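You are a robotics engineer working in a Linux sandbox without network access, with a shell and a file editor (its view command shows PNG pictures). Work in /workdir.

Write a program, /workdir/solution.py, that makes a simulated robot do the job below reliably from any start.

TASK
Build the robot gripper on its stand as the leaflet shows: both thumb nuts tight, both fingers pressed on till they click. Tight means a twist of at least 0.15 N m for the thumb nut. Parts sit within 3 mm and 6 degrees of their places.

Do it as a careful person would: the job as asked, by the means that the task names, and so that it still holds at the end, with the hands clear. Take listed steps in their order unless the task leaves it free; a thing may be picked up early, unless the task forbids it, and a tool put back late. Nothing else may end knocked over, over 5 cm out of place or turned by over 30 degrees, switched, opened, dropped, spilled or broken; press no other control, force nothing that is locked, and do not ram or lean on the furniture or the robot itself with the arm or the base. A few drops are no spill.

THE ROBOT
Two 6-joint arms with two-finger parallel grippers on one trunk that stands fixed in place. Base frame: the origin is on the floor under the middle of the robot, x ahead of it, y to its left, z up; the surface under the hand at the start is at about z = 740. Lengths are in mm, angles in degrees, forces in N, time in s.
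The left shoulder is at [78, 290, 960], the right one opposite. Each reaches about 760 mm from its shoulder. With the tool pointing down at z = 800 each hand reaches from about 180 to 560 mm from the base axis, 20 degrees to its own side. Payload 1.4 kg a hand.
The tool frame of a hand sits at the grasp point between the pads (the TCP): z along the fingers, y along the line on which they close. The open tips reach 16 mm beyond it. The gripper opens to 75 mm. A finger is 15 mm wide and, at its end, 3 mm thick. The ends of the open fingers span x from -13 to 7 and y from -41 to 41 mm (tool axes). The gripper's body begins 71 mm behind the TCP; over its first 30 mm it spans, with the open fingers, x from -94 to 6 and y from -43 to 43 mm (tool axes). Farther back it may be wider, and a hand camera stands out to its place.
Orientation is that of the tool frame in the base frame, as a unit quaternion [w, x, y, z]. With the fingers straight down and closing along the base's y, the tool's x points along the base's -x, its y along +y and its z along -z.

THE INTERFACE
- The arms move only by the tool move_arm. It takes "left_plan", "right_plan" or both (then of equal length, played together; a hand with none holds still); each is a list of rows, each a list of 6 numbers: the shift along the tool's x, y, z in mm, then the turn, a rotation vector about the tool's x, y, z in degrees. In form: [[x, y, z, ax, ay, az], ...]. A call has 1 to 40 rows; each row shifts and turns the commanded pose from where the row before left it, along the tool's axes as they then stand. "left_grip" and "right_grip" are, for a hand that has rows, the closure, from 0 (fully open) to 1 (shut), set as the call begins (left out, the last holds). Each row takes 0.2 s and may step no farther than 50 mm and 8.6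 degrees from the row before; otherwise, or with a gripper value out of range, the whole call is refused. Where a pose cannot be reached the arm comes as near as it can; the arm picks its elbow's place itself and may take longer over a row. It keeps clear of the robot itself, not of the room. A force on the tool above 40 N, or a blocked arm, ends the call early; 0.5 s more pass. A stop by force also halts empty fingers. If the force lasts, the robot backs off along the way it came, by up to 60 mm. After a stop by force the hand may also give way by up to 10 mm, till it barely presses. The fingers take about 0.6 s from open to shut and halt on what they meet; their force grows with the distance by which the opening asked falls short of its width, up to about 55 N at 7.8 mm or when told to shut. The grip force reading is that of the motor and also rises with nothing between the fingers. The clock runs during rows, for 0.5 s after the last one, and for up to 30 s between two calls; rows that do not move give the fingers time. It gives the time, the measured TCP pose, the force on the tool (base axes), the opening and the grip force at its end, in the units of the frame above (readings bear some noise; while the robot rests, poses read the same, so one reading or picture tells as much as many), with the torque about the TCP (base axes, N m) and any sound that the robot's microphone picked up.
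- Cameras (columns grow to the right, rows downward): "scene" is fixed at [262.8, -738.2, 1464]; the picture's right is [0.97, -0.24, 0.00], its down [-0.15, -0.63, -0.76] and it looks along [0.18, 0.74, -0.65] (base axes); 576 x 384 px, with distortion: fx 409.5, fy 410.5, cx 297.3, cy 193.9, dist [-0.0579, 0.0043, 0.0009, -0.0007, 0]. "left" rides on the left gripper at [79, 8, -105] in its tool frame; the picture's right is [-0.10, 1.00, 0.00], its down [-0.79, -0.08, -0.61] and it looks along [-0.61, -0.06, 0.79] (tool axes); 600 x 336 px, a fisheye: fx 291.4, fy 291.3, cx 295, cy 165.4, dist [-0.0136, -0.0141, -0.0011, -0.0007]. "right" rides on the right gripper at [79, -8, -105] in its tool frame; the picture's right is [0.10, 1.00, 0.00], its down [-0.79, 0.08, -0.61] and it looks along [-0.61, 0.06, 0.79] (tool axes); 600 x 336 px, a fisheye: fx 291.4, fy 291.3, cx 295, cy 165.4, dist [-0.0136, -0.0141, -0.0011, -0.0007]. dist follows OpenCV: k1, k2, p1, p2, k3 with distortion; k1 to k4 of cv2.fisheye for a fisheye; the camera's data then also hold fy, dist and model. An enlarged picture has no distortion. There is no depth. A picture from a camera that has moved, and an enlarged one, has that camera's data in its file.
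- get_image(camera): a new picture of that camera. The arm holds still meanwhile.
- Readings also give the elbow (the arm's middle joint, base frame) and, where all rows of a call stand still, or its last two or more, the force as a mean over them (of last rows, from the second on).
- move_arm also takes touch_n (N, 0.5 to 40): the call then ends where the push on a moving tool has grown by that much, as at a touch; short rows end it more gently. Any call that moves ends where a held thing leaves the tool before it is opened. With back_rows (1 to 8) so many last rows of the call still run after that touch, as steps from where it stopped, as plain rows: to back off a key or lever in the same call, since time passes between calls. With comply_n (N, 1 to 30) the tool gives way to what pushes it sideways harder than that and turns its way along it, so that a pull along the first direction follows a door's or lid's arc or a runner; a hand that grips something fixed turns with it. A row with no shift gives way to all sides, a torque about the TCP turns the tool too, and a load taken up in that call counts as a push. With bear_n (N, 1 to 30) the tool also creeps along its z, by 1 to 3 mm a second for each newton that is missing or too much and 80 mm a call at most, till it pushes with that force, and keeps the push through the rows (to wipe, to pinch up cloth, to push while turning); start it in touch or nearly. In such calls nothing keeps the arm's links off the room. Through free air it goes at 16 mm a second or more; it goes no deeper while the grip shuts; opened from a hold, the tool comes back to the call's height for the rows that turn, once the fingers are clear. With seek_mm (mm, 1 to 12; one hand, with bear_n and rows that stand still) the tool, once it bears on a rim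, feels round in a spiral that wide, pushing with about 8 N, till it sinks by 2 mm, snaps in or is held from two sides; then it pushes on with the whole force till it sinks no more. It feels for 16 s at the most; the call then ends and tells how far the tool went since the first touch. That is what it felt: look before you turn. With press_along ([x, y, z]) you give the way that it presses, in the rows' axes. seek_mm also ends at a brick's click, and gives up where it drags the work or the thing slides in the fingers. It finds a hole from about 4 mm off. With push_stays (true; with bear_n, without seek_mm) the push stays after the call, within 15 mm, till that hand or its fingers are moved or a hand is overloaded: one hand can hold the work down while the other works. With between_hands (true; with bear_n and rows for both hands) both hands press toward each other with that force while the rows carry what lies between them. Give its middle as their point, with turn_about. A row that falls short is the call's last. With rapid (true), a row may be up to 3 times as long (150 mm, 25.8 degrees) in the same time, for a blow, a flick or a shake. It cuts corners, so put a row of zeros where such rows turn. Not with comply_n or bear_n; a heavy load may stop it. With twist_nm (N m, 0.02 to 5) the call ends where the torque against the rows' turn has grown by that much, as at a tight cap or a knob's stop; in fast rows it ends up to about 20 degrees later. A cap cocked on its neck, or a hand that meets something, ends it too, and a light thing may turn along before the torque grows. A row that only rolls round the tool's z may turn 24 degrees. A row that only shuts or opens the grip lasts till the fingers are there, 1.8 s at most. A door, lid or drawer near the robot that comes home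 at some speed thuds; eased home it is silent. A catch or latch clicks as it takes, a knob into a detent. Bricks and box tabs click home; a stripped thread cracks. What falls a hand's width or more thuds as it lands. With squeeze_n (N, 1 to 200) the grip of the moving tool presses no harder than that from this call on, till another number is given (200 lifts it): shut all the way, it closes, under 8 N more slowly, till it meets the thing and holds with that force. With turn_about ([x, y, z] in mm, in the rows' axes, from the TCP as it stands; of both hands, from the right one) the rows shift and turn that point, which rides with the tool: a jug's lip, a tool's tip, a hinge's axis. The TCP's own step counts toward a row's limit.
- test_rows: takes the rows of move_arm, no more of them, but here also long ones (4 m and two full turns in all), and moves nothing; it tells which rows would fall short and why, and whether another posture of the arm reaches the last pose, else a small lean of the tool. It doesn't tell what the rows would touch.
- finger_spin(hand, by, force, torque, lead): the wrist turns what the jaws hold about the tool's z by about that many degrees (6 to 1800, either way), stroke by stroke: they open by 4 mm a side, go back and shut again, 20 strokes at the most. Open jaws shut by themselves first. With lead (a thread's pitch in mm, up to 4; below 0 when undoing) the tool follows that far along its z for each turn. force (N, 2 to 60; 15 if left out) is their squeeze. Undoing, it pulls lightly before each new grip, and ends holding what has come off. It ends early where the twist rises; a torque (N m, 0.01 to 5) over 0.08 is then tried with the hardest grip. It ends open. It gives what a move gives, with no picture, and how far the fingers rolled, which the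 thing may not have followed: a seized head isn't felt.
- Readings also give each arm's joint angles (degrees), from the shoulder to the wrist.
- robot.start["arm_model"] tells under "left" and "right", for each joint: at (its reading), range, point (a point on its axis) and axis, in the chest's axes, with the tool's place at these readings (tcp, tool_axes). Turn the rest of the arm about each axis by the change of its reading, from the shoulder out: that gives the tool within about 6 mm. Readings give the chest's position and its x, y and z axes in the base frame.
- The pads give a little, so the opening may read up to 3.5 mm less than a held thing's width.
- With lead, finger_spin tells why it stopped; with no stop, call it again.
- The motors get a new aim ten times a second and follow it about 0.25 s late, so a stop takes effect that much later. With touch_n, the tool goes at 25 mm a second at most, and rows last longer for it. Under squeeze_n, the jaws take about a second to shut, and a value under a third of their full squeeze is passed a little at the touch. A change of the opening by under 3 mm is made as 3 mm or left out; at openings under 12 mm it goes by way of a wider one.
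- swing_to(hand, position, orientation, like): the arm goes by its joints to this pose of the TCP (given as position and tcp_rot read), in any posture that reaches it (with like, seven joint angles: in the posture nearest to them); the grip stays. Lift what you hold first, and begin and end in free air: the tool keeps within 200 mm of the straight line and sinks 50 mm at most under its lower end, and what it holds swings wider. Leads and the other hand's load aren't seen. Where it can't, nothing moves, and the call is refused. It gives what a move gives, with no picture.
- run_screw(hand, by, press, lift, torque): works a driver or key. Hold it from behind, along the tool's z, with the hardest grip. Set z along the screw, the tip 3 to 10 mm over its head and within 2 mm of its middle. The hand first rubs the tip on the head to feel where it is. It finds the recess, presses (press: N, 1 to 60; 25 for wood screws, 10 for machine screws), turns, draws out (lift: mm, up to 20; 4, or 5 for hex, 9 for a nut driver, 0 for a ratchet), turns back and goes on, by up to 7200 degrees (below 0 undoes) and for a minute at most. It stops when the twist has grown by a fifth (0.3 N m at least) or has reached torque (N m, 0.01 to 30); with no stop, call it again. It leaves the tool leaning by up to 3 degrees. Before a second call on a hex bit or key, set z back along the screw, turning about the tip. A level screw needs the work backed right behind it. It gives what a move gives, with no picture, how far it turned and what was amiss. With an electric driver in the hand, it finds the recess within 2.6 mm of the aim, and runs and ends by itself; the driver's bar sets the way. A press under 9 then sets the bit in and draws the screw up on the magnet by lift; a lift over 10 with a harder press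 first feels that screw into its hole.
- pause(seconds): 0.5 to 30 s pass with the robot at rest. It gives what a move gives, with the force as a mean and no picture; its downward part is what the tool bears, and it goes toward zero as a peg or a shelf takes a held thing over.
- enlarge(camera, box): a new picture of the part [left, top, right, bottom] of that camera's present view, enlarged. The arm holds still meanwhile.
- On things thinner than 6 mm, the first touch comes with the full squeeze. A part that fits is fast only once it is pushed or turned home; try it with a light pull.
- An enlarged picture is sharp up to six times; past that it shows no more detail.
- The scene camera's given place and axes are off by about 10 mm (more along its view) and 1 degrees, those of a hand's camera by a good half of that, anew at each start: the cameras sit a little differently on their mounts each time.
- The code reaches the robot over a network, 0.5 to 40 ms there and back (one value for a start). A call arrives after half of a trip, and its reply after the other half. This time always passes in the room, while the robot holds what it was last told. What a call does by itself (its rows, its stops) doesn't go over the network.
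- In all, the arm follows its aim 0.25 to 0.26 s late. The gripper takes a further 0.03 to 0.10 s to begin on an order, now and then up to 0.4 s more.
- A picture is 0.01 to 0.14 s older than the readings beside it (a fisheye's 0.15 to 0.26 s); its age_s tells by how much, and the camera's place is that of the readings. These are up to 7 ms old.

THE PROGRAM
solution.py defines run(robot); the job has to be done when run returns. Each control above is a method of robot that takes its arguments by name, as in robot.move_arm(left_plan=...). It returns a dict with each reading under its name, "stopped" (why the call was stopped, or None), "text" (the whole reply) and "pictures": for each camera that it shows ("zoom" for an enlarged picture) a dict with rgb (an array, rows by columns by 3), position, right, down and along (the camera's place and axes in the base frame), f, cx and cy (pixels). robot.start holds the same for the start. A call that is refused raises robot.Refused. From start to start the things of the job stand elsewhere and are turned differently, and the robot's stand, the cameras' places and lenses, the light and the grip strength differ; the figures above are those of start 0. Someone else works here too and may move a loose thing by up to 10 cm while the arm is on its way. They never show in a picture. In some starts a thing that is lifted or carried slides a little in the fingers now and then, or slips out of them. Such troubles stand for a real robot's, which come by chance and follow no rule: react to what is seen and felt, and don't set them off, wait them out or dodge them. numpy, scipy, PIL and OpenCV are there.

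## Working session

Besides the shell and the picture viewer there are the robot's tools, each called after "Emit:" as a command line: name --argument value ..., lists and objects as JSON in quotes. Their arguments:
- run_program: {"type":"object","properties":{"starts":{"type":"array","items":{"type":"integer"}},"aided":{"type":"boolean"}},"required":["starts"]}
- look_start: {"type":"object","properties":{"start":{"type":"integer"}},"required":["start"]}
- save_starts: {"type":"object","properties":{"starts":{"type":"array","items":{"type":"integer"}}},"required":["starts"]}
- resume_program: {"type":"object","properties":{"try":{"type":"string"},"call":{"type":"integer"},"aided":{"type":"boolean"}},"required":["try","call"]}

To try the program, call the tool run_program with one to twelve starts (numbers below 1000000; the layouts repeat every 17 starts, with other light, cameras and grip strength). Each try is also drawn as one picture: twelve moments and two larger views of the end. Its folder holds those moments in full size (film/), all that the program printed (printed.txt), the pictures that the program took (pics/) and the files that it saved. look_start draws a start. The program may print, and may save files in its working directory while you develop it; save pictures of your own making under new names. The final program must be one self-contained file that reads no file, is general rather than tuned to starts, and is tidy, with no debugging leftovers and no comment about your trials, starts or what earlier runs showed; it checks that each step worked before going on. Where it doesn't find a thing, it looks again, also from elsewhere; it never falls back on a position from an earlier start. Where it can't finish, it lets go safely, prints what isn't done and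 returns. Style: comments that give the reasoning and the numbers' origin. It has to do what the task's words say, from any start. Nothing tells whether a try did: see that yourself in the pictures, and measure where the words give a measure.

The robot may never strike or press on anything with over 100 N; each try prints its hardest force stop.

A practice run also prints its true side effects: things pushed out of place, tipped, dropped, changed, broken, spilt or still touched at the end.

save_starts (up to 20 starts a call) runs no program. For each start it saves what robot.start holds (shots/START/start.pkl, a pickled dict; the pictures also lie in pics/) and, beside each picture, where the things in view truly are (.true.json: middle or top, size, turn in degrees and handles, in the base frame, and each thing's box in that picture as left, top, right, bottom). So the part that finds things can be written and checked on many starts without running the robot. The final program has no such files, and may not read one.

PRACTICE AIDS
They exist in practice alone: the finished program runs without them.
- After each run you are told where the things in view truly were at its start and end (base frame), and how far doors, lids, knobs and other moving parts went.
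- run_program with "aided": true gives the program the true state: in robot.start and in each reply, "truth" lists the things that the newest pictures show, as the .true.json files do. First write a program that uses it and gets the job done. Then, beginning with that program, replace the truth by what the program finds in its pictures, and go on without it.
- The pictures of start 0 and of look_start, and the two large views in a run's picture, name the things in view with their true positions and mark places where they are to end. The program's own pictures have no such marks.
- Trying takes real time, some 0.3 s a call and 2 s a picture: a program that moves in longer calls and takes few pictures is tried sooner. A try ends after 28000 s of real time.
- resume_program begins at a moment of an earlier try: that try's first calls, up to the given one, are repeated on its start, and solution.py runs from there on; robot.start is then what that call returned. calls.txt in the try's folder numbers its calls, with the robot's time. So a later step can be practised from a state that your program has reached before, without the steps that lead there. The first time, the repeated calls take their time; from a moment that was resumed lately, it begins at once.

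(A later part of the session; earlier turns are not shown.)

```bash
cd /workdir && cat src/d_shapes.py src/e_arm.py
```

```text
from c_chain import *
from functools import lru_cache


# ----------------------------------------------------------------------------------------------
# The kit. All sizes are in mm and were measured by fitting these shapes to enlarged pictures.
# A part's frame has its origin in the middle of its underside, as it sits in the finished gripper.
# The stand's frame: x to the robot's right, y away from the robot, z up.
# ----------------------------------------------------------------------------------------------

STUDS = (-61.0, 61.0)
FEET = 2.0  # the stand's plate, and with it its frame, lies this high over the table

STAND = Model(
    [block(74.8, 44.8, (0, 5.8), "navy"), Rod(0, 0, 25.5, 5.8, 27, "steel"),
     block(71.9, 27.9, (27, 33.9), "steel"), block(68.4, 24.45, (33.9, 36.1), "steel"),
     block(68.4, 24.45, (36.1, 37.6), "steel", taper=1.6),
     Rod(0, 0, 19, 37.6, 47.6, "steel"), Rod(32, 0, 10.85, 37.6, 45.4, "black"),
     block((-36.17, -27.83), 20.4, (37.6, 48.3), "black"),
     block(11.55, (-69.55, -46.45), (30.2, 44.2), "steel"), block(11.55, (-69.55, -25), (26.45, 30.2), "steel")]
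    + [Rod(x, y, 4.7, 5.8, 9.1, "steel") for x in (-64, 64) for y in (-35, 35)]
    + [rod for x in STUDS for rod in (Rod(x, 0, 2.91, 37.6, 102.7, "steel"), Rod(x, 0, 2.91, 102.7, 113.9, "bright"),
                                      Rod(x, 0, 2.91, 113.9, 115.3, "bright", top=1.95))],
    [Rod(0, 0, 15.5, 37.6, 47.6), Rod(32, 0, 8.5, 37.6, 45.4), block((-33.55, -30.45), 17.6, (37.6, 48.3)),
     block(7.8, (-65.8, -50.2), (30.2, 44.2))])

# The wooden holder of board and mast, with the board's slot at its origin; the cover's wooden rest.
HOLDER = Model([block((-20.4, 70.5), 26.2, (0, 5), "wood"), block(6.8, 24.3, (5, 17.6), "wood"),
                block((37.9, 64.1), 13.1, (5, 17.6), "wood")])
REST = Model([block(55, 25, (0, 4), "wood", drawn=False)]
             + [block(x, 25, (4, 18), "wood", drawn=False) for x in ((-55, -45), (45, 55))])

# The leaflet: an A3 card that leans back by 30 degrees over a foot. Its origin is at its lower edge.
EASEL = Hull([(x, y, z) for x in (-210, 210) for y, z in ((0, 0), (0, 3), (148, 260), (185, 0))])


class Kind:
    """A kind of part.

    period: it looks and fits the same after this turn about its z axis (0: it is round).
    grips: (axis on which the jaws close, width, point between their tips, how poor a hold it is).
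    rests: the ways it can lie on the table, as rotations.
    key: the tint by which it stands out in a picture; "grey" ones do so only by their edges.
    """

    def __init__(self, name, count, key, model, period, grips, rests, pattern=None):
        self.name, self.count, self.key, self.model, self.period, self.grips = name, count, key, model, period, grips
        self.members = [(self, model, np.eye(4))]  # what is found when this shape is
        self.pattern = pattern or period or 360.0  # the turn after which its picture repeats
        self.turns = np.array([pose(rot_z(a)) for a in np.arange(0, 360, period or 15.0)])
        self.rests = [pose(R, (0, 0, -(model.skin() @ R.T)[:, 2].min())) for R in rests]


X, Y, Z = np.eye(3)
UP, OVER = np.eye(3), rot_x(180)

MOTOR = Kind("motor", 1, "black", Model(
    [Rod(0, 0, 15, 0, 30.6, "steel"), Rod(0, 0, 15, 30.6, 42.3, "black"), Rod(0, 0, 3, 42.3, 56.8, "steel"),
     Rod(0, 0, 3, 56.8, 58, "steel", top=2)]),
    0, [(Y, 30, (0, 0, 31), 0), (Y, 30, (0, 0, 23), 1)], [UP, rot_y(90)])

CAPACITOR = Kind("capacitor", 1, "blue", Model([Rod(0, 0, 8, 0, 29.6, "blue"), Rod(0, 0, 6.5, 29, 29.7, "bright")]),
                 0, [(Y, 16, (0, 0, 21), 0), (Y, 16, (0, 0, 25), 2)], [UP, rot_y(90), OVER])

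BOARD = Kind("driver board", 1, "green", Model([block(1.05, 17, (0, 36), "green"), block(3.95, 9, (15.6, 30.4), "black")]),
             180, [(X, 8, (0, 0, 25), 0), (X, 8, (0, 0, 30), 1), (Y, 34, (0, 0, 27), 1)], [rot_y(90), rot_y(90) @ rot_y(10)])

SHELL = Kind("shell", 1, "grey", Model([block(72, 28, (0, 46), "cream")], [block(69, 25, (-1, 47))]),
             180, [(Y, 56, (0, 0, 34), 0), (Y, 56, (-20, 0, 36), 2), (Y, 56, (20, 0, 36), 2), (Z, 46, (0, 16, 23), 3),
                   (X, 3, (70.5, 0, 36), 4), (X, 3, (-70.5, 0, 36), 4)],
             [UP, rot_x(90)])

DECK = Kind("deck", 1, "grey", Model(
    [block(72, 28, (0, 6), "slate"), block(72, (24.7, 28), (6, 16.6), "slate"), block(72, (-28, -24.7), (6, 16.6), "slate"),
     block((24, 72), 10.9, (6, 16.6), "slate"), block((-72, -24), 10.9, (6, 16.6), "slate")],
    [Rod(x, 0, 3.55, 0, 16.6) for x in STUDS] + [Rod(0, 0, 4.9, 0, 6)]),
    180, [(Y, 56, (0, 0, 11.5), 0), (Z, 16.6, (0, 22, 8.3), 3), (Z, 16.6, (0, -22, 8.3), 3)],
    [UP, OVER, rot_x(90)])

PINION = Kind("pinion", 1, "brass", Model(
    [Rod(0, 0, 11.1, 0, 9, "brass"), Rod(0, 0, 7, 9, 20, "brass")]
    + [Hull(apply(pose(rot_z(a)), [(r, s * w, z) for r, w in ((10.8, 1.27), (13.75, 0.6)) for s in (-1, 1) for z in (0, 9)]),
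            "brass") for a in range(0, 360, 18)], [Rod(0, 0, 3.33, 0, 20)]),
    0, [(Y, 14, (0, 0, 16.5), 0), (Y, 14, (0, 0, 18), 2)], [UP, OVER, rot_y(90), rot_y(110)], pattern=18.0)

RACK = Kind("rack", 2, "grey", Model(
    [block(41, (-6.25, 3.8), (0, 10), "steel"), block((-13.5, 2.5), (-4.5, 3.3), (10, 22), "steel"),
     block((-11.4, 0.4), (-4.5, 3.3), (22, 32.8), "steel"), block((-11.4, 0.4), (-4.5, 3.3), (32.8, 34), "steel", taper=1.2)]
    + [Hull([(x + s * w, y, z) for y, w in ((3.5, 1.5), (6.4, 0.5)) for s in (-1, 1) for z in (0, 10)], "steel")
       for x in -35 + 3.92 * np.arange(20)]),
    360, [(Y, 8, (-5.5, -0.6, 21), 0), (X, 16, (-5.5, -0.6, 20.5), 0.5), (Y, 8, (-5.5, -0.6, 28), 1), (Z, 10, (12, -1, 5), 3)],
    [UP, rot_x(90), rot_x(-95)])

COVER = Kind("cover", 1, "grey", Model(
    [block(72, 28, (0, 5.8), "steel")],
    [Rod(x, 0, 3.6, 0, 5.8) for x in STUDS] + [Rod(0, 0, 8.4, 0, 5.8), block((1, 51), (13.2, 23.6), (0, 5.8)),
                                               block((-51, -1), (-23.6, -13.2), (0, 5.8))]),
    180, [(Y, 56, (0, 0, 4), 0), (Z, 5.8, (-14, 20, 2.9), 3), (Z, 5.8, (14, -20, 2.9), 3)],
    [UP, OVER])

NUT = Kind("thumb nut", 2, "brass", Model([Rod(0, 0, 7, 0, 7, "brass"), Rod(0, 0, 10.9, 7, 18, "brass")], [Rod(0, 0, 3.28, 0, 18)]),
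           0, [(Y, 22, (0, 0, 12), 0)], [UP, OVER, rot_y(90), rot_y(60)])

FINGER = Kind("finger", 2, "orange", Model(
    [block(8.9, 18, (0, 18), "orange"), block(4.55, (0.55, 16.6), (18, 66), "orange")],
    [block(6.3, (-14.5, -5.8), (0, 13))]),
    360, [(Y, 16, (0, 8.6, 34), 0), (Y, 16, (0, 8.6, 50), 1), (Y, 36, (0, 0, 11), 1), (X, 9, (0, 8.6, 50), 1),
          (X, 9, (0, 8.6, 32), 1), (X, 18, (0, 0, 11), 0), (Z, 66, (0, 8.6, 33), 3)],
    [rot_y(95.5), rot_y(-95.5), UP, rot_x(-91.5), rot_x(111)])

PAD = Kind("finger pad", 2, "black", Model([block(8, 11.5, (0, 26), "black")], [block(4.9, 8.4, (0, 20))]),
           180, [(X, 16, (0, 0, 16), 0), (Y, 23, (0, 0, 16), 0), (X, 16, (0, 0, 13), 1), (Y, 23, (0, 0, 13), 1)],
           [UP, OVER, rot_y(90), rot_x(90)])

MAST = Kind("mast", 1, "grey", Model([block(7, 7, (0, 60), "steel")]),
            90, [(Y, 14, (0, 0, 48), 0), (Y, 14, (0, 0, 54), 1), (Y, 14, (0, 0, 36), 1)], [UP, rot_y(90)])

CAMERA = Kind("camera", 1, "black", Model(
    [block(21, 12, (0, 23), "black")] + [Rod(x, 0, 6.5, 23, 24, "bright") for x in (-12, 12)],
    [block(7.5, 7.5, (0, 14))]),
    180, [(Y, 24, (0, 0, 14), 0), (X, 42, (0, 0, 14), 0), (Y, 24, (0, 0, 11.5), 1), (X, 42, (0, 0, 11.5), 1)],
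    [UP, OVER, rot_x(90), rot_y(90)])

KINDS = [MOTOR, CAPACITOR, BOARD, SHELL, DECK, PINION, RACK, COVER, NUT, FINGER, PAD, MAST, CAMERA]

# Board, mast and cover are laid out on wooden fixtures, and are looked for together with these.
HELD_UP = [(BOARD, BOARD.model, shift(0, 0, 5.7)), (MAST, MAST.model, shift(51, 0, 5.7))]
FULL_HOLDER = Kind("holder", 0, "wood", Model(HOLDER.pieces + [
    Hull(apply(T, piece.corners), piece.tint) for _, model, T in HELD_UP for piece in model.pieces]), 360, [], [UP])
FULL_HOLDER.members = HELD_UP + [(None, HOLDER, np.eye(4))]
FULL_REST = Kind("rest", 0, "grey", COVER.model, 180, [], [])
FULL_REST.rests, FULL_REST.members = [shift(0, 0, 18)], [(COVER, COVER.model, np.eye(4)), (None, REST, shift(0, 0, -18))]

HOLDER_SET, REST_SET = {HOLDER, BOARD.model, MAST.model}, {REST, COVER.model}

# How the kit is laid out: the fingers lie on a side and all else stands upright.
LAID_OUT = [(kind, kind.rests[:2 if kind is FINGER else 1]) for kind in KINDS + [FULL_HOLDER, FULL_REST]
            if kind not in (BOARD, MAST, COVER)]
ANY_WAY = ([(kind, kind.rests) for kind in KINDS + [FULL_HOLDER, FULL_REST]]
           + [(BOARD, [shift(0, 0, 5.7)]), (MAST, [shift(0, 0, 5.7)])])


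# ----------------------------------------------------------------------------------------------
# The robot's hand, in the tool frame, measured in the same way from the other hand's camera.
# ----------------------------------------------------------------------------------------------

OPEN = 75.0
PINCH = np.array([0.5, 0.0, 9.0])  # the middle of the jaws' last 14 mm, where they hold a small part

# Sections through a jaw: z, the x of its slanted back edge, its inner face at front and back, its
# outer face. The last three count from the tips' inner faces.
JAW_SECTIONS = [(16, -5.45, 0, -0.3, 2.8), (-10.7, -30, 1.88, 0.94, 7.5), (-47, -60.9, 4.43, 2.69, 22.8),
                (-53, -94, 4.8, 2.5, 23), (-60, -94, 4.8, 2.5, 23)]


def jaw_pieces(width, sides=(-1, 1)):
    rings = [[(6.5, front, z), (back, rear, z), (6.5, outer, z), (back, outer, z)]
             for z, back, front, rear, outer in JAW_SECTIONS]
    return [Hull([(x, s * (width / 2 + y), z) for x, y, z in a + b], "jaw", drawn=k < 2)
            for s in sides for k, (a, b) in enumerate(zip(rings, rings[1:]))]


ONE_JAW = Model(jaw_pieces(0, sides=(1,)))
PALM = Model([block((-88, 2), 45, (-76, -54), drawn=False), block((-90, -15), 29, (-200, -76), drawn=False)])
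CAMERA_BOOM = Model([block((70, 104), 25, (-131, -96)), block((-15, 70), 12, (-118, -102))])


@lru_cache(maxsize=64)
def hand_model(width):
    """The hand as a picture shows it, at an opening in mm."""
    return Model(jaw_pieces(width) + PALM.pieces)
from d_shapes import *


# ----------------------------------------------------------------------------------------------
# One arm: its readings, its errors, and moves that allow for the friction in its joints.
# ----------------------------------------------------------------------------------------------

# A joint follows only once its aim leads it by a dead band. Degrees, from slow moves both ways all
# over the workspace: a fixed part, and a part for each 300 mm of the hand's lever about the joint.
BAND = np.array([0.37, 0.05, 0.30, 0.60, 0.70, 0.58])
BAND_PER_LOAD = np.array([0.0, 0.92, 0.50, 0.90, 0.30, 0.0])
SAG = np.array([0.0, -0.08, -0.18, 0.0, 0.0, 0.0])  # where the middle of the band lies, for each 300 mm
STIFFNESS = np.radians([80.0, 80.0, 80.0, 10.0, 10.0, 10.0]) * 1000  # N mm for each degree of lead

# What sets the true pose apart from the read one, with usual values and their spread: the joints'
# zeros (6), their sag under the hand's weight (6), their play (6), the camera's seat on the hand (6),
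# and the shift (3) and tilt (2) of the arm's foot.
USUAL_ERRORS = np.r_[0, 0, -0.5, 0, 0, 0, 0, 0.42, 0.49, 1.13, 1.84, 0, -0.19, -0.05, -0.02, -0.05, -0.12, -0.12,
                     np.zeros(6), 2.77, -0.43, -2.37, 0, -0.86]
ERROR_SPREAD = np.r_[0.45, 0.2, 0.25, 2.7, 1.5, 2.2, 0.01, 0.1, 0.15, 0.2, 0.4, 0.01, np.full(6, 0.03),
                     4, 4, 9, 0.45, 0.45, 0.45, 1.3, 1.3, 1.3, 0.22, 0.22]


class Halt(Exception):
    """A step can't go on as planned."""


class Arm:
    def __init__(self, robot, side):
        self.robot, self.side = robot, side
        self.told = Chain(robot.start["arm_model"][side], np.array(robot.start["chest position"], float))
        # The readings are best for a hand that hangs 330 mm before its shoulder, whatever the zeros are.
        hanging = pose(rot_y(180), self.told.foot * [1, 1, 0] + [330, 0, 900])
        self.drift = self.told.jacobian(self.told.joints(hanging))[:3]
        self.errors = USUAL_ERRORS.copy()
        self.forget_fix()
        self.lens = robot.start["pictures"][side]
        self.trim = np.zeros((2, 6))  # what the dead bands lately came to beyond BAND, backward and forward
        self.kick = np.tile([0.12, 0, 0, -0.1, -0.05, 0], (2, 1))  # the same for short pulses
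        self.opening = OPEN  # as ordered
        self.greys = []  # the middling colour of each wide picture, which is the table's
        self.held, self.span = None, 0.0  # (thing, its pose in the tool frame), and its width there
        self.lost_aim = True  # the commanded pose is known only roughly until the next swing_to
        self.take(robot.start)
        self.aim = self.read.copy()
        self.told_mount = inv(self.told.tool(self.read)) @ camera_pose(self.lens)

    def take(self, reply):
        """Merge the joint readings (rounded to 0.1 degrees) with the pose reading (0.3 mm, 0.06 degrees)."""
        q = np.array(reply[self.side + "_joint angles"], float)[JOINTS]
        told = pose(Rotation.from_quat(np.roll(reply[self.side + "_tcp_rot"], -1)).as_matrix(),
                    reply[self.side + "_position"])
        T, weight = self.told.tool(q), np.repeat([0.03 / 0.3, 0.03 / 0.06], 3)
        J = self.told.jacobian(q) * weight[:, None]
        miss = np.r_[told[:3, 3] - T[:3, 3], turn_of(told[:3, :3] @ T[:3, :3].T)] * weight
        self.read = q + np.linalg.solve(J.T @ J + np.eye(6), J.T @ miss)
        self.width = float(reply[self.side + "_width"])
        self.force = np.array(reply[self.side + "_contact_force"], float)
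        self.reply = reply

    # The true pose ---------------------------------------------------------------------------

    def true_chain(self, errors):
        return self.told.as_built(errors[24:27] - self.drift @ errors[:6], errors[27:])

    def forget_fix(self):
        """Close pictures correct the chain for one place and posture; go back to the one for all places."""
        self.chain, self.fixed = self.true_chain(self.errors), False

    def loads(self, q):
        """The lever of the hand's weight about each joint, in units of 300 mm."""
        places, turns = self.told.links(q)
        weight = places[3] + 55 * turns[3][..., 2]
        levers = [np.sum((weight - p) * turns[0][..., 0], -1) for p in places[:3]]
        nod = -self.chain.sign * np.cross(turns[1][..., 0], weight - places[3])[..., 2]
        return np.stack([0 * nod] + levers + [nod, 0 * nod], -1) / 300

    def band(self, q):
        return BAND + BAND_PER_LOAD * np.abs(self.loads(q))

    def slack(self):
        """Where each joint stands in its play, from -1 to 1."""
        return np.clip((self.aim - self.read) / (0.7 * self.band(self.read)), -1, 1)

    def bias(self, q, slack, errors=None):
        errors = self.errors if errors is None else errors
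        return errors[:6] + errors[6:12] * self.loads(q) + errors[12:18] * slack

    def joints(self):
        return self.read + self.bias(self.read, self.slack())

    def tool(self):
        return self.chain.tool(self.joints())

    def mount(self, errors=None):
        return self.told_mount @ delta((self.errors if errors is None else errors)[18:24])

    def camera(self):
        return self.tool() @ self.mount()

    def margin(self, q):
        """Degrees from true joint angles to the limits, which hold for the read ones."""
        return self.chain.margin(q - self.errors[:6])

    # Moves -----------------------------------------------------------------------------------

    def send(self, aims, opening=None, **options):
        """Play commanded joint angles, a row for each; steps that are too long for a row are split.
        Tells whether the call ran to its end."""
        rows, before = [], self.aim
        was = self.aim, self.read  # dev
        for aim in aims:
            for count in range(1, 60):
                tools = self.told.tool(np.linspace(before, aim, count + 1))
                steps = np.array([delta_of(inv(a) @ b) for a, b in zip(tools, tools[1:])])
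                if norm(steps[:, :3]).max() < 49 and norm(steps[:, 3:]).max() < 8.5:
                    break
            rows += steps.tolist()
            before = aim
        if opening is not None:
            self.opening = float(np.clip(opening, 0, OPEN))
        for first in range(0, len(rows), 40):
            order = {self.side + "_plan": rows[first:first + 40], self.side + "_grip": 1 - self.opening / OPEN}
            self.take(self.robot.move_arm(**order, **options))
            if self.reply["stopped"]:
                self.aim, self.lost_aim = self.read.copy(), True
                return False
        self.aim = np.array(before, float)
        DATA('send', side=self.side, was=was, aims=aims, read=self.read, band=self.band(self.read), loads=self.loads(self.read), held=self.held and self.held[0].kind.name, trim=self.trim, force=self.force)  # dev
        return True

    def lead(self, path):
        """The aims under which the true joints follow a path: each moving joint is led by its dead
        band, and one that has nothing to do keeps its aim. Also gives each joint's last direction."""
        start = self.joints()
        path = np.vstack([start, path])
        moving = np.ptp(path, axis=0) > 0.025
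        aims, way, now = [], np.zeros(6), self.aim - start
        for before, q in zip(path, path[1:]):
            way = np.where(moving & (np.abs(q - before) > 0.004), np.sign(q - before), way)
            band = self.band(q) + np.where(way > 0, self.trim[1], self.trim[0])
            aims.append(np.where(way != 0, q - self.bias(q, way) + way * band, start + now))
        return np.array(aims), way

    def follow(self, path, opening=None, rest=1, free=True, **options):
        """Move along true joint angles, and stand still for rest rows. In free air, what the joints
        fall short by goes into the dead bands for the next move."""
        aims, way = self.lead(path)
        done = self.send(np.vstack([aims, np.tile(aims[-1], (rest, 1))]), opening, **options)
        DATA('follow', goal=path[-1], got=self.joints(), way=way, free=free, rest=rest, J=self.chain.jacobian(self.joints()))  # dev
        if done and free and rest:
            short = np.clip((path[-1] - self.joints()) * way, -0.5, 0.5)
            self.trim = np.clip(self.trim + 0.35 * short * [way < 0, way > 0], -0.5, 0.5)
        return done

    def paced(self, corners, step=42.0):
        """A joint path through corners, at step mm a row, easing off toward its end."""
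        corners = np.vstack([self.joints(), corners])
        fine = np.vstack([np.linspace(a, b, 12, endpoint=False) for a, b in zip(corners, corners[1:])] + [corners[-1]])
        tools = self.chain.tool(fine)
        turned = np.degrees(norm((tools[1:, :3, :3] - tools[:-1, :3, :3]).reshape(-1, 9)) / np.sqrt(2))
        along = np.r_[0, np.cumsum(np.maximum(norm(np.diff(tools[:, :3, 3], axis=0)), 5.6 * turned) + 1e-6)]
        marks, pace = [along[-1]], min(step, 3.0)
        while marks[-1] > 1.3 * pace:
            marks.append(marks[-1] - pace)
            pace = min(step, 2.4 * pace)
        return np.array([np.interp(marks[::-1], along, angle) for angle in fine.T]).T

    def straight(self, goal, start=None):
        """Joint angles along the straight line to a tool pose, 6 mm apart at most."""
        start = self.tool() if start is None else start
        change = turn_of(goal[:3, :3] @ start[:3, :3].T)
        shares = np.linspace(0, 1, int(max(norm(goal[:3, 3] - start[:3, 3]) / 6, norm(change) / 3)) + 2)[1:]
        path = self.chain.joints(poses(np.array([turn(s * change) for s in shares]) @ start[:3, :3],
                                       start[:3, 3] + np.outer(shares, goal[:3, 3] - start[:3, 3])))
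        if self.margin(path).min() < 0.5:
            raise Halt("out of the %s arm's reach" % self.side)
        return path

    def glide(self, goal, step=14.0, opening=None, **options):
        return self.follow(self.paced(self.straight(goal), step), opening, **options)

    def nudge(self, point, miss, tolerance):
        """Make up for a small miss (shift of a point, turn) with as few joints as will do, since each
        adds an error of its own. A joint that is led steadily sticks and then jumps by half a degree, so
        it gets a pulse instead; afterwards all aims rest in the middle of their dead bands."""
        J, miss = self.chain.jacobian(self.joints(), point) / tolerance[:, None], miss / tolerance
        cost, step = miss @ miss, None
        for mask in range(1, 64):
            used = (mask >> np.arange(6)) % 2 == 1
            tried = np.zeros(6)
            tried[used] = np.linalg.solve(J[:, used].T @ J[:, used] + 0.02 * np.eye(used.sum()), J[:, used].T @ miss)
            left = np.sum((J @ tried - miss) ** 2) + np.sum((J * used * (0.04 + 0.15 * np.abs(tried))) ** 2)
            if left < cost:
                cost, step = left, tried
        if step is None:
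            return False
        way, before = np.sign(step), self.joints()
        rest = before - self.bias(self.read, 0) + SAG * self.loads(self.read)
        pulse = rest + way * (self.band(self.read) + np.where(way > 0, self.kick[1], self.kick[0])) + step / 0.75
        self.send([pulse, pulse, rest + step])
        short = np.clip((step - self.joints() + before) * way, -0.3, 0.3)
        self.kick = np.clip(self.kick + 0.8 * short * [way < 0, way > 0], -0.6, 1.0)
        LOG('   nudge', step, self.joints() - before)  # dev
        return True

    def push(self, point, force, rows=4):
        """Lead the joints so far that the hand pushes with a force (N, base axes) at a point."""
        torque = np.degrees(self.chain.jacobian(self.joints(), point)[:3].T @ force)
        aim = self.read + torque / STIFFNESS + np.tanh(torque / STIFFNESS / 0.3) * self.band(self.read)
        return self.send(np.vstack([np.linspace(self.aim, aim, rows + 1)[1:], aim, aim]))

    def relax(self, rows=1):
        """Take the lead off all joints, so that the hand bears on nothing."""
        return self.send(np.linspace(self.aim, self.read + SAG * self.loads(self.read), rows + 1)[1:])

    def wait(self, rows=1, opening=None, **options):
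        return self.send(np.tile(self.aim, (rows, 1)), opening, **options)

    def find_aim(self):
        """Rows are steps from the commanded pose, which drifts from the one reckoned here by about 1 mm in
        30 calls, and which a stop leaves unknown. A swing to the very place of the hand fixes it again."""
        aim = self.read + SAG * self.loads(self.read)
        T = self.told.tool(aim)
        try:
            self.take(self.robot.swing_to(hand=self.side, position=T[:3, 3].tolist(),
                                          orientation=np.roll(Rotation.from_matrix(T[:3, :3]).as_quat(), 1).tolist(),
                                          like=np.insert(aim, 2, 0).tolist()))
        except self.robot.Refused:
            return
        if not self.reply["stopped"]:
            self.aim, self.lost_aim = aim, False

    # Pictures --------------------------------------------------------------------------------

    def pixel(self, point):
        """Where a point (camera frame) lies in the plain fisheye picture."""
        angle = np.arctan2(norm(point[..., :2]), point[..., 2])
        bent = angle * (1 + sum(k * angle ** (2 * i + 2) for i, k in enumerate(self.lens["dist"])))
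        return self.lens["f"] * bent[..., None] * unit(point[..., :2]) + [self.lens["cx"], self.lens["cy"]]

    def picture(self, centre, radius):
        """An enlarged picture of a ball round centre (base frame), with the state of the arm."""
        seen = apply(inv(self.camera()), centre)
        size = np.array(self.lens["rgb"].shape[1::-1])
        half = np.clip(self.lens["f"] * np.arctan(radius / norm(seen)), 50, size[1] / 2)  # 50: sixfold
        middle = np.clip(self.pixel(seen), half, size - half)
        box = np.r_[middle - half, middle + half].round().astype(int).tolist()
        picture = Picture(self.robot.enlarge(camera=self.side, box=box)["pictures"]["zoom"])
        picture.arm, picture.read, picture.slack = self, self.read.copy(), self.slack()
        picture.pose, picture.hand = self.camera(), (hand_model(round(self.width, 1)), inv(self.mount()))
        if radius >= 100 or not self.greys:
            self.greys.append(np.median(picture.logs[::4, ::4].reshape(-1, 3), 0))
        picture.grey = np.median(self.greys, 0)
        return picture
```

```bash
cd /workdir && cat src/f_space.py src/g_look.py
```

```text
from e_arm import *


# ----------------------------------------------------------------------------------------------
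# The room round the arms: what stands where, how much air a pose leaves, and ways through it.
# ----------------------------------------------------------------------------------------------

FAR = 40.0  # gaps are not told apart beyond this
CELL = 10.0  # surface points are first tried in bunches of this size
BUNCH = 0.87 * CELL  # how far a point may lie from its bunch's middle


class Thing:
    """Something that stands on the table or in the gripper being built. kind is None for a fixture."""

    def __init__(self, kind, where, model=None, likely=1.0):
        self.kind, self.pose, self.model = kind, where, model or kind.model
        self.likely = likely  # how well the pictures bear it out, from 0 to 1
        self.built = False

    def middle(self):
        return apply(self.pose, self.model.middle)

    def __repr__(self): return '%s@%s/%.2f' % (self.kind.name if self.kind else 'fix', self.middle().round().astype(int).tolist(), self.likely)  # dev


class Bulk:
    """Convex pieces packed into one array, for a quick lower bound of the distance to them."""

    def __init__(self, pieces):
        planes = [(p if isinstance(p, Hull) else Hull(p.corners)).planes for p in pieces]
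        most = max(len(p) for p in planes)
        self.planes = np.array([np.resize(p, (most, 4)) for p in planes], np.float32)

    def depth(self, points):
        return (self.planes[..., :3] @ points.T.astype(np.float32) + self.planes[..., 3:]).max(1).min(0)


JAW_BULK, BODY_BULK = Bulk(ONE_JAW.pieces), Bulk(PALM.pieces + CAMERA_BOOM.pieces)


@lru_cache(maxsize=None)
def bulk_of(model):
    return Bulk(model.pieces)


@lru_cache(maxsize=None)
def bunches(model):
    """The middles of the cells that a model's skin passes through, and each skin point's cell."""
    cells, index = np.unique(np.floor(model.skin() / CELL), axis=0, return_inverse=True)
    return (cells + 0.5) * CELL, index.ravel()


def hand_depth(points, width):
    folded = np.c_[points[:, 0], np.abs(points[:, 1]) - width / 2, points[:, 2]]
    return np.minimum(JAW_BULK.depth(folded), BODY_BULK.depth(points))


def hand_corners(width):
    jaw = ONE_JAW.corners + [0, width / 2, 0]
    return np.vstack([jaw, jaw * [1, -1, 1], PALM.corners, CAMERA_BOOM.corners])


def least_depth(depth, model, T):
    """The least of depth(points) over the skin of a model that stands at T."""
    middles, index = bunches(model)
    rough = depth(apply(T, middles))
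    near = rough < min(rough.min() + 2 * BUNCH, FAR + BUNCH)
    return float(depth(apply(T, model.skin()[near[index]])).min()) if near.any() else FAR


HAND_BALLS = np.array([(-44, 0, -115, 45), (-44, 0, -65, 80), (-15, 35, -20, 35), (-15, -35, -20, 35),
                       (0, 0, 0, 45), (35, 0, -110, 25), (86, 0, -113, 28)], float)
BALL_RADII = np.r_[55, 55, 50, 50, 50, 50, 42, 42, 42, HAND_BALLS[:, 3]]


def arm_balls(arm, q):
    """The middles of balls that cover an arm: nine for its links, then those of the hand."""
    (shoulder, elbow, hinge, wrist), turns = arm.chain.links(q)
    middles = [(shoulder + elbow) / 2] + [elbow + s * (hinge - elbow) for s in (0, 0.25, 0.5, 0.75, 1)]
    middles += [wrist + s * turns[1][..., 0] for s in (0, 55, -55)]
    middles += [wrist + turns[3] @ (arm.chain.hand + ball[:3]) for ball in HAND_BALLS]
    return np.stack(middles, -2)


class Room:
    def __init__(self, robot):
        self.robot = robot
        self.arms = [Arm(robot, side) for side in ("left", "right")]
        self.table = 740.0
        self.things = []
        self.walls = [block((-200, 125), 420, (0, 1000))]  # the robot's trunk and shoulder beam
        self.random = np.random.default_rng(1)

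    def other(self, arm):
        return self.arms[arm is self.arms[0]]

    def holder(self, thing):
        return next((arm for arm in self.arms if arm.held and arm.held[0] is thing), None)

    def standing(self, skip=()):
        held = [arm.held[0] for arm in self.arms if arm.held]
        return [t for t in self.things if t not in skip and t not in held]

    def hand_gap(self, T, width, skip=(), floor=True):
        """Air between a hand and the table, the walls and the things."""
        corners = apply(T, hand_corners(width))
        gap = min([FAR] + [wall.depth(corners).min() for wall in self.walls])
        if floor:
            gap = min(gap, corners[:, 2].min() - self.table)
        back = inv(T)
        things = self.standing(skip)
        if things:
            reach = hand_depth(apply(back, [t.middle() for t in things]), width)
            for thing, distance in zip(things, reach):
                if distance - thing.model.radius < gap:
                    gap = min(gap, least_depth(lambda p: hand_depth(p, width), thing.model, back @ thing.pose))
        return gap

    def part_gap(self, model, T, skip=(), floor=True):
        """Air between a part at T and everything else."""
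        corners = apply(T, model.corners)
        gap = min([FAR] + [wall.depth(corners).min() for wall in self.walls])
        if floor:
            gap = min(gap, corners[:, 2].min() - self.table)
        for thing in self.standing(skip):
            if norm(thing.middle() - apply(T, model.middle)) - thing.model.radius - model.radius < gap:
                gap = min(gap, least_depth(bulk_of(model).depth, thing.model, inv(T) @ thing.pose))
        return gap

    def link_gap(self, arm, q):
        """Air round the forearm and the wrist."""
        balls, radii = arm_balls(arm, q)[3:9], BALL_RADII[3:9]
        gap = min([FAR, (balls[:, 2] - radii).min() - self.table] + [(w.depth(balls) - radii).min() for w in self.walls[1:]])
        for thing in self.standing():
            if (norm(balls - thing.middle()) - radii).min() - thing.model.radius < gap:
                gap = min(gap, (bulk_of(thing.model).depth(apply(inv(thing.pose), balls)) - radii).min())
        return gap

    def arms_gap(self, arm, q, other_q=None):
        """Air between the two arms and their loads, for one or many joint angles q of the first."""
        covers = []
        for one, angles in ((arm, q), (self.other(arm), self.other(arm).joints() if other_q is None else other_q)):
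            balls, radii = arm_balls(one, angles), BALL_RADII
            if one.held:
                thing, grip = one.held
                load = (one.chain.tool(angles) @ np.r_[apply(grip, thing.model.middle), 1])[..., None, :3]
                balls, radii = np.concatenate([balls, load], -2), np.r_[radii, thing.model.radius]
            covers.append((balls, radii))
        (a, ra), (b, rb) = covers
        return (norm(a[..., None, :] - b) - ra[:, None] - rb).min((-2, -1))

    def gap(self, arm, q, alone=False):
        """Air round an arm, as it is now opened and laden, at joint angles q."""
        T = arm.chain.tool(q)
        gap = min(self.hand_gap(T, arm.width if arm.held else max(arm.width, arm.opening)), self.link_gap(arm, q))
        if arm.held:
            gap = min(gap, self.part_gap(arm.held[0].model, T @ arm.held[1]))
        return gap if alone else min(gap, self.arms_gap(arm, q) - 10)

    def route(self, arm, goal, alone=False, air=22.0):
        """Corners of a free way in joint space, or None. It keeps air all round; near an end that
        has less, the air only has to grow with the distance from that end."""
        start = arm.joints()
        ends = [(arm.chain.tool(q), self.gap(arm, q, alone)) for q in (start, goal)]

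        def free(a, b):
            shares = np.linspace(0, 1, int(np.abs((b - a) * [10, 10, 8, 5, 4, 2.5]).sum() / 16) + 2)
            for share in shares[np.argsort(np.arange(len(shares)) % 4, kind="stable")]:
                q = a + share * (b - a)
                place = arm.chain.tool(q)[:3, 3]
                needed = min([air] + [gap - 1.0 + 0.2 * norm(place - T[:3, 3]) for T, gap in ends])
                if self.gap(arm, q, alone) < needed:
                    return False
            return True

        if free(start, goal):
            return [goal]

        def raised(q, by, back):
            """Lifted from the shoulder, which is always in reach, and drawn in by the elbow."""
            q = q + [0, -by - back, 1.3 * back, -0.3 * back, 0, 0]
            return np.clip(q, arm.chain.limits[:, 0] + 6, arm.chain.limits[:, 1] - 6)

        ups = [(0, 0), (4, 0), (8, 0), (14, 0), (10, 10), (22, 0), (16, 16), (30, 10), (20, 30)]
        outs, ins = ([(by + back / 2, raised(q, by, back) if by else q) for by, back in ups] for q in (start, goal))
        outs = [(c, q) for c, q in outs if c == 0 or free(start, q)]
        ins = [(c, q) for c, q in ins if c == 0 or free(q, goal)]
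        for _, a, b in sorted(((c + d, a, b) for c, a in outs for d, b in ins if c + d), key=lambda w: w[0]):
            if free(a, b):
                return [a, b, goal]
        return None

    def travel(self, arm, goal, opening=None, rest=1):
        """Bring an arm to joint angles by a free way; the other arm makes room where it has to."""
        if not arm.margin(goal) > 0:
            raise Halt("out of the %s arm's reach" % arm.side)
        if arm.lost_aim and self.gap(arm, arm.joints()) > 20:
            arm.find_aim()
        corners = self.route(arm, goal) if self.arms_gap(arm, goal) > 25 else None
        if corners is None and not self.other(arm).held and self.park(self.other(arm)):
            corners = self.route(arm, goal)
        corners = corners or self.route(arm, goal, air=12.0)
        if corners is None:
            raise Halt("no free way for the %s arm" % arm.side)
        if not arm.follow(arm.paced(corners), opening, rest):
            raise Halt("the %s arm met something on its way" % arm.side)

    def park(self, arm):
        """Draw an arm back to its own side, high over the table."""
        goal = np.array([-12.0, 0.0, 85.0, 75.0, 90.0, 0.0])
        corners = self.route(arm, goal) or self.route(arm, goal, air=12.0)
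        return corners is not None and arm.follow(arm.paced(corners), rest=0)
from f_space import *
from scipy.optimize import least_squares


# ----------------------------------------------------------------------------------------------
# Looking: where to put a camera, finding the stand, and learning the arms' errors from it.
# ----------------------------------------------------------------------------------------------

def lock_on(picture, model, guesses, reach, hiders, spread):
    """A model's pose in the camera from rough guesses: slide each over the picture, fit the best ones."""
    slid = sorted(((*best_shift(picture, [(model, T)], reach, hiders), T) for T in guesses), key=lambda s: -s[1])
    found = []
    for change, _, T in slid[:3]:
        result = fit([(picture, model, hiders)], lambda v: [change @ T @ delta(v)], spread)
        found.append((change @ T @ delta(result.values), result))
    return max(found, key=lambda f: f[1].share)


def on_plane(picture, pixels, height):
    """Where the lines of sight through pixels meet a level plane (base frame)."""
    rays = picture.rays(pixels) @ picture.pose[:3, :3].T
    return picture.pose[:3, 3] + rays * ((height - picture.pose[2, 3]) / np.minimum(rays[..., 2:], -1e-3))


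class Sight(Room):
    def __init__(self, robot):
        super().__init__(robot)
        self.stand = None
        self.sightings = []  # (arm, joints, slack, stand's pose in the camera, weight matrix)
        self.jaw_sightings = []  # (arm, tool's pose in the camera, weight matrix)

    def viewpoints(self, arm, target, distance, elevation, aside=(-8, 8), above=(6, 16), count=3000):
        """Reachable joint angles that point the camera at a target, with each one's camera place.

        The target is put above the picture's middle by some degrees, where the jaws don't hide it."""
        draw = lambda span: self.random.uniform(*span, count)
        to = target - arm.chain.foot
        # At no pitch and roll the camera looks level, and upside down as it does on a hand that hangs.
        level = np.array([[0.0, 0, 1], [1, 0, 0], [0, 1, 0]])
        gaze = spin(2, np.degrees(np.arctan2(to[1], to[0])) + draw((-100, 100))) @ spin(1, draw(elevation))
        axes = gaze @ spin(0, draw((-35, 35))) @ level @ spin(0, -draw(above)) @ spin(1, draw(aside))
        places = target - gaze[:, :, 0] * draw(distance)[:, None]
        q = arm.chain.joints(poses(axes, places) @ inv(arm.mount()))
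        good = arm.margin(q) > 5
        return q[good], places[good]

    def go_first(self, arm, candidates, costs, accept=None, tries=250):
        """Go to the cheapest joint angles that are free, acceptable and have a way to them."""
        ways = 0
        for k in np.argsort(costs)[:tries]:
            q = candidates[k]
            if self.gap(arm, q, alone=True) < 25 or (self.other(arm).held and self.arms_gap(arm, q) < 40):
                continue
            if accept is None or accept(q):
                try:
                    self.travel(arm, q, rest=2)
                    return True
                except Halt:
                    ways += 1
                    if ways == 4 or arm.lost_aim:
                        break
        return False

    def effort(self, arm, q):
        """Roughly the seconds of travel to joint angles, and more if the other arm has to move away."""
        crowded = norm(arm.chain.tool(q)[..., :3, 3] - self.other(arm).tool()[:3, 3]) < 260
        return np.abs((q - arm.joints()) * [10, 10, 8, 5, 5, 5]).max(-1) / 200 + 2.0 * crowded

    def look_at(self, arm, target, radius, distance, elevation):
        """A picture of a place from the nearest free viewpoint, or None."""
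        q, _ = self.viewpoints(arm, target, distance, elevation)
        return arm.picture(target, radius) if self.go_first(arm, q, self.effort(arm, q)) else None

    # The stand -------------------------------------------------------------------------------

    def find_stand(self):
        """The stand is the one big blue thing. Until it is found, the hands stay 230 mm over the table,
        clear of its 115 mm studs, and short of the leaflet."""
        for x, y, pitch in ((290, 130, 0), (330, 250, 12), (260, 60, 15), (380, 330, 0)):
            for arm in self.arms:
                side = -arm.chain.sign
                tool = pose(rot_z(-25 * side) @ rot_y(180 - pitch), (x, y * side, self.table + 250))
                self.travel(arm, arm.chain.joints(tool), OPEN, rest=2)
                picture = arm.picture(apply(arm.camera(), [0, 0, 100.0]), 1e3)
                if self.spot_stand(picture):
                    return
        raise Halt("the stand is nowhere to be seen")

    def spot_stand(self, picture):
        blue = picture.tints["navy"].astype(np.uint8)
        _, _, boxes, middles = cv2.connectedComponentsWithStats(cv2.dilate(blue, np.ones((9, 9), np.uint8)))
        for k in 1 + np.argsort(-boxes[1:, 4])[:2]:
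            place = on_plane(picture, middles[k], self.table)
            guesses = [inv(picture.pose) @ pose(rot_z(a), place) for a in range(0, 360, 6)]
            T, result = lock_on(picture, STAND, guesses, 0.15 * picture.f, [picture.hand], [30] * 3 + [5] * 3)
            if result.share > 0.45 and result.counts[0] > 80:
                seen = picture.pose @ T
                self.stand = Thing(None, pose(rot_z(heading(seen)), (*seen[:2, 3], self.table + FEET)), STAND)
                self.things.append(self.stand)
                self.note_stand(picture, T, result)
                return True
        return False

    def note_stand(self, picture, T, result):
        # The arm's pose repeats to about 0.6 mm and 0.1 degrees, however sharp the picture is.
        doubt = result.covariance + np.diag(np.repeat([0.6, 0.1], 3) ** 2)
        self.sightings.append((picture.arm, picture.read, picture.slack, T, np.linalg.inv(np.linalg.cholesky(doubt))))
        self.adjust()

    def see_jaws(self, arm):
        """The jaws in the hand's own camera tie that camera to the tool."""
        picture = arm.picture(arm.tool()[:3, 3], 70)
        model, T = picture.hand
        slid = best_shift(picture, [picture.hand], 0.12 * picture.f)[0] @ T
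        T = pose(T[:3, :3], slid[:3, 3])
        result = fit([(picture, model, ())], lambda v: [T @ delta(v)], [4] * 3 + [0.8] * 3, reaches=(14, 10, 6, 3))
        if result.share > 0.35:
            doubt = result.covariance + np.diag(np.repeat([0.3, 0.4], 3) ** 2)
            self.jaw_sightings.append((arm, T @ delta(result.values), np.linalg.inv(np.linalg.cholesky(doubt))))

    def adjust(self):
        """Find the errors of both arms, and the stand's place, that explain all sightings best."""
        guess = self.stand.pose
        count = len(USUAL_ERRORS)

        def unpack(v):
            errors = {arm: USUAL_ERRORS + ERROR_SPREAD * v[k * count:][:count] for k, arm in enumerate(self.arms)}
            x, y, z, a = v[-4:]
            return errors, pose(rot_z(heading(guess) + 5 * a), (guess[0, 3] + 50 * x, guess[1, 3] + 50 * y, 740 + FEET + 0.7 * z))

        def misses(v):
            errors, stand = unpack(v)
            out = [v]
            for arm in self.arms:
                mount = arm.mount(errors[arm])
                own = [s for s in self.sightings if s[0] is arm]
                if own:
                    q, slack = np.array([s[1] for s in own]), np.array([s[2] for s in own])
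                    cameras = arm.true_chain(errors[arm]).tool(q + arm.bias(q, slack, errors[arm])) @ mount
                    out += [s[4] @ delta_of(inv(camera @ s[3]) @ stand) for s, camera in zip(own, cameras)]
                out += [weight @ delta_of(inv(mount @ T)) for a, T, weight in self.jaw_sightings if a is arm]
            return np.concatenate(out)

        start = np.r_[np.concatenate([(arm.errors - USUAL_ERRORS) / ERROR_SPREAD for arm in self.arms]), np.zeros(4)]
        errors, self.stand.pose = unpack(least_squares(misses, start, loss="soft_l1", f_scale=2.5, max_nfev=15).x)
        self.table = self.stand.pose[2, 3] - FEET
        for arm in self.arms:
            arm.errors = errors[arm]
            arm.forget_fix()

    def calibrate(self, views=5):
        """The readings put a hand several degrees from where it is, so each arm looks at the stand from
        postures as unlike as possible. The first views are from far off, while the errors are unknown."""
        for arm in self.arms:
            self.see_jaws(arm)
        for arm in self.arms:
            visited = []
            for attempt in range(2 * views):
                known = sum(s[0] is arm for s in self.sightings)
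                if known >= views:
                    break
                target = apply(self.stand.pose, [0, -10, 45.0])
                q, _ = self.viewpoints(arm, target, (330, 420) if known < 2 else (230, 400),
                                       (40, 75) if known < 2 else (22, 85), aside=(-20, 20), above=(4, 18))
                tips = arm.chain.tool(q)[:, :3, 3]
                high = (tips[:, 2] > self.table + (190 if known < 2 else 125)) & (tips[:, 0] < target[0] + 30)
                q = q[high]
                novelty = np.min([norm((q - v) * [2, 1, 1, 1, 1, 0.6]) for v in visited or [arm.joints()]], 0)
                if not self.go_first(arm, q, -novelty if visited else novelty):
                    continue
                visited.append(arm.joints())
                picture = arm.picture(target, 130 if known < 2 else 100)
                T = inv(picture.pose) @ self.stand.pose
                guesses = [T @ pose(rot_z(a)) for a in ((0, -3, 3, -6, 6) if known < 3 else (0,))]
                T, result = lock_on(picture, STAND, guesses, (0.2 if known < 3 else 0.06) * picture.f,
                                    [picture.hand], [15] * 3 + [3] * 3)
                if result.share > 0.45 and result.counts[0] > 100:
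                    self.note_stand(picture, T, result)
            if sum(s[0] is arm for s in self.sightings) < 3:
                raise Halt("the %s camera can't make out the stand" % arm.side)
            self.see_jaws(arm)
            self.adjust()
```

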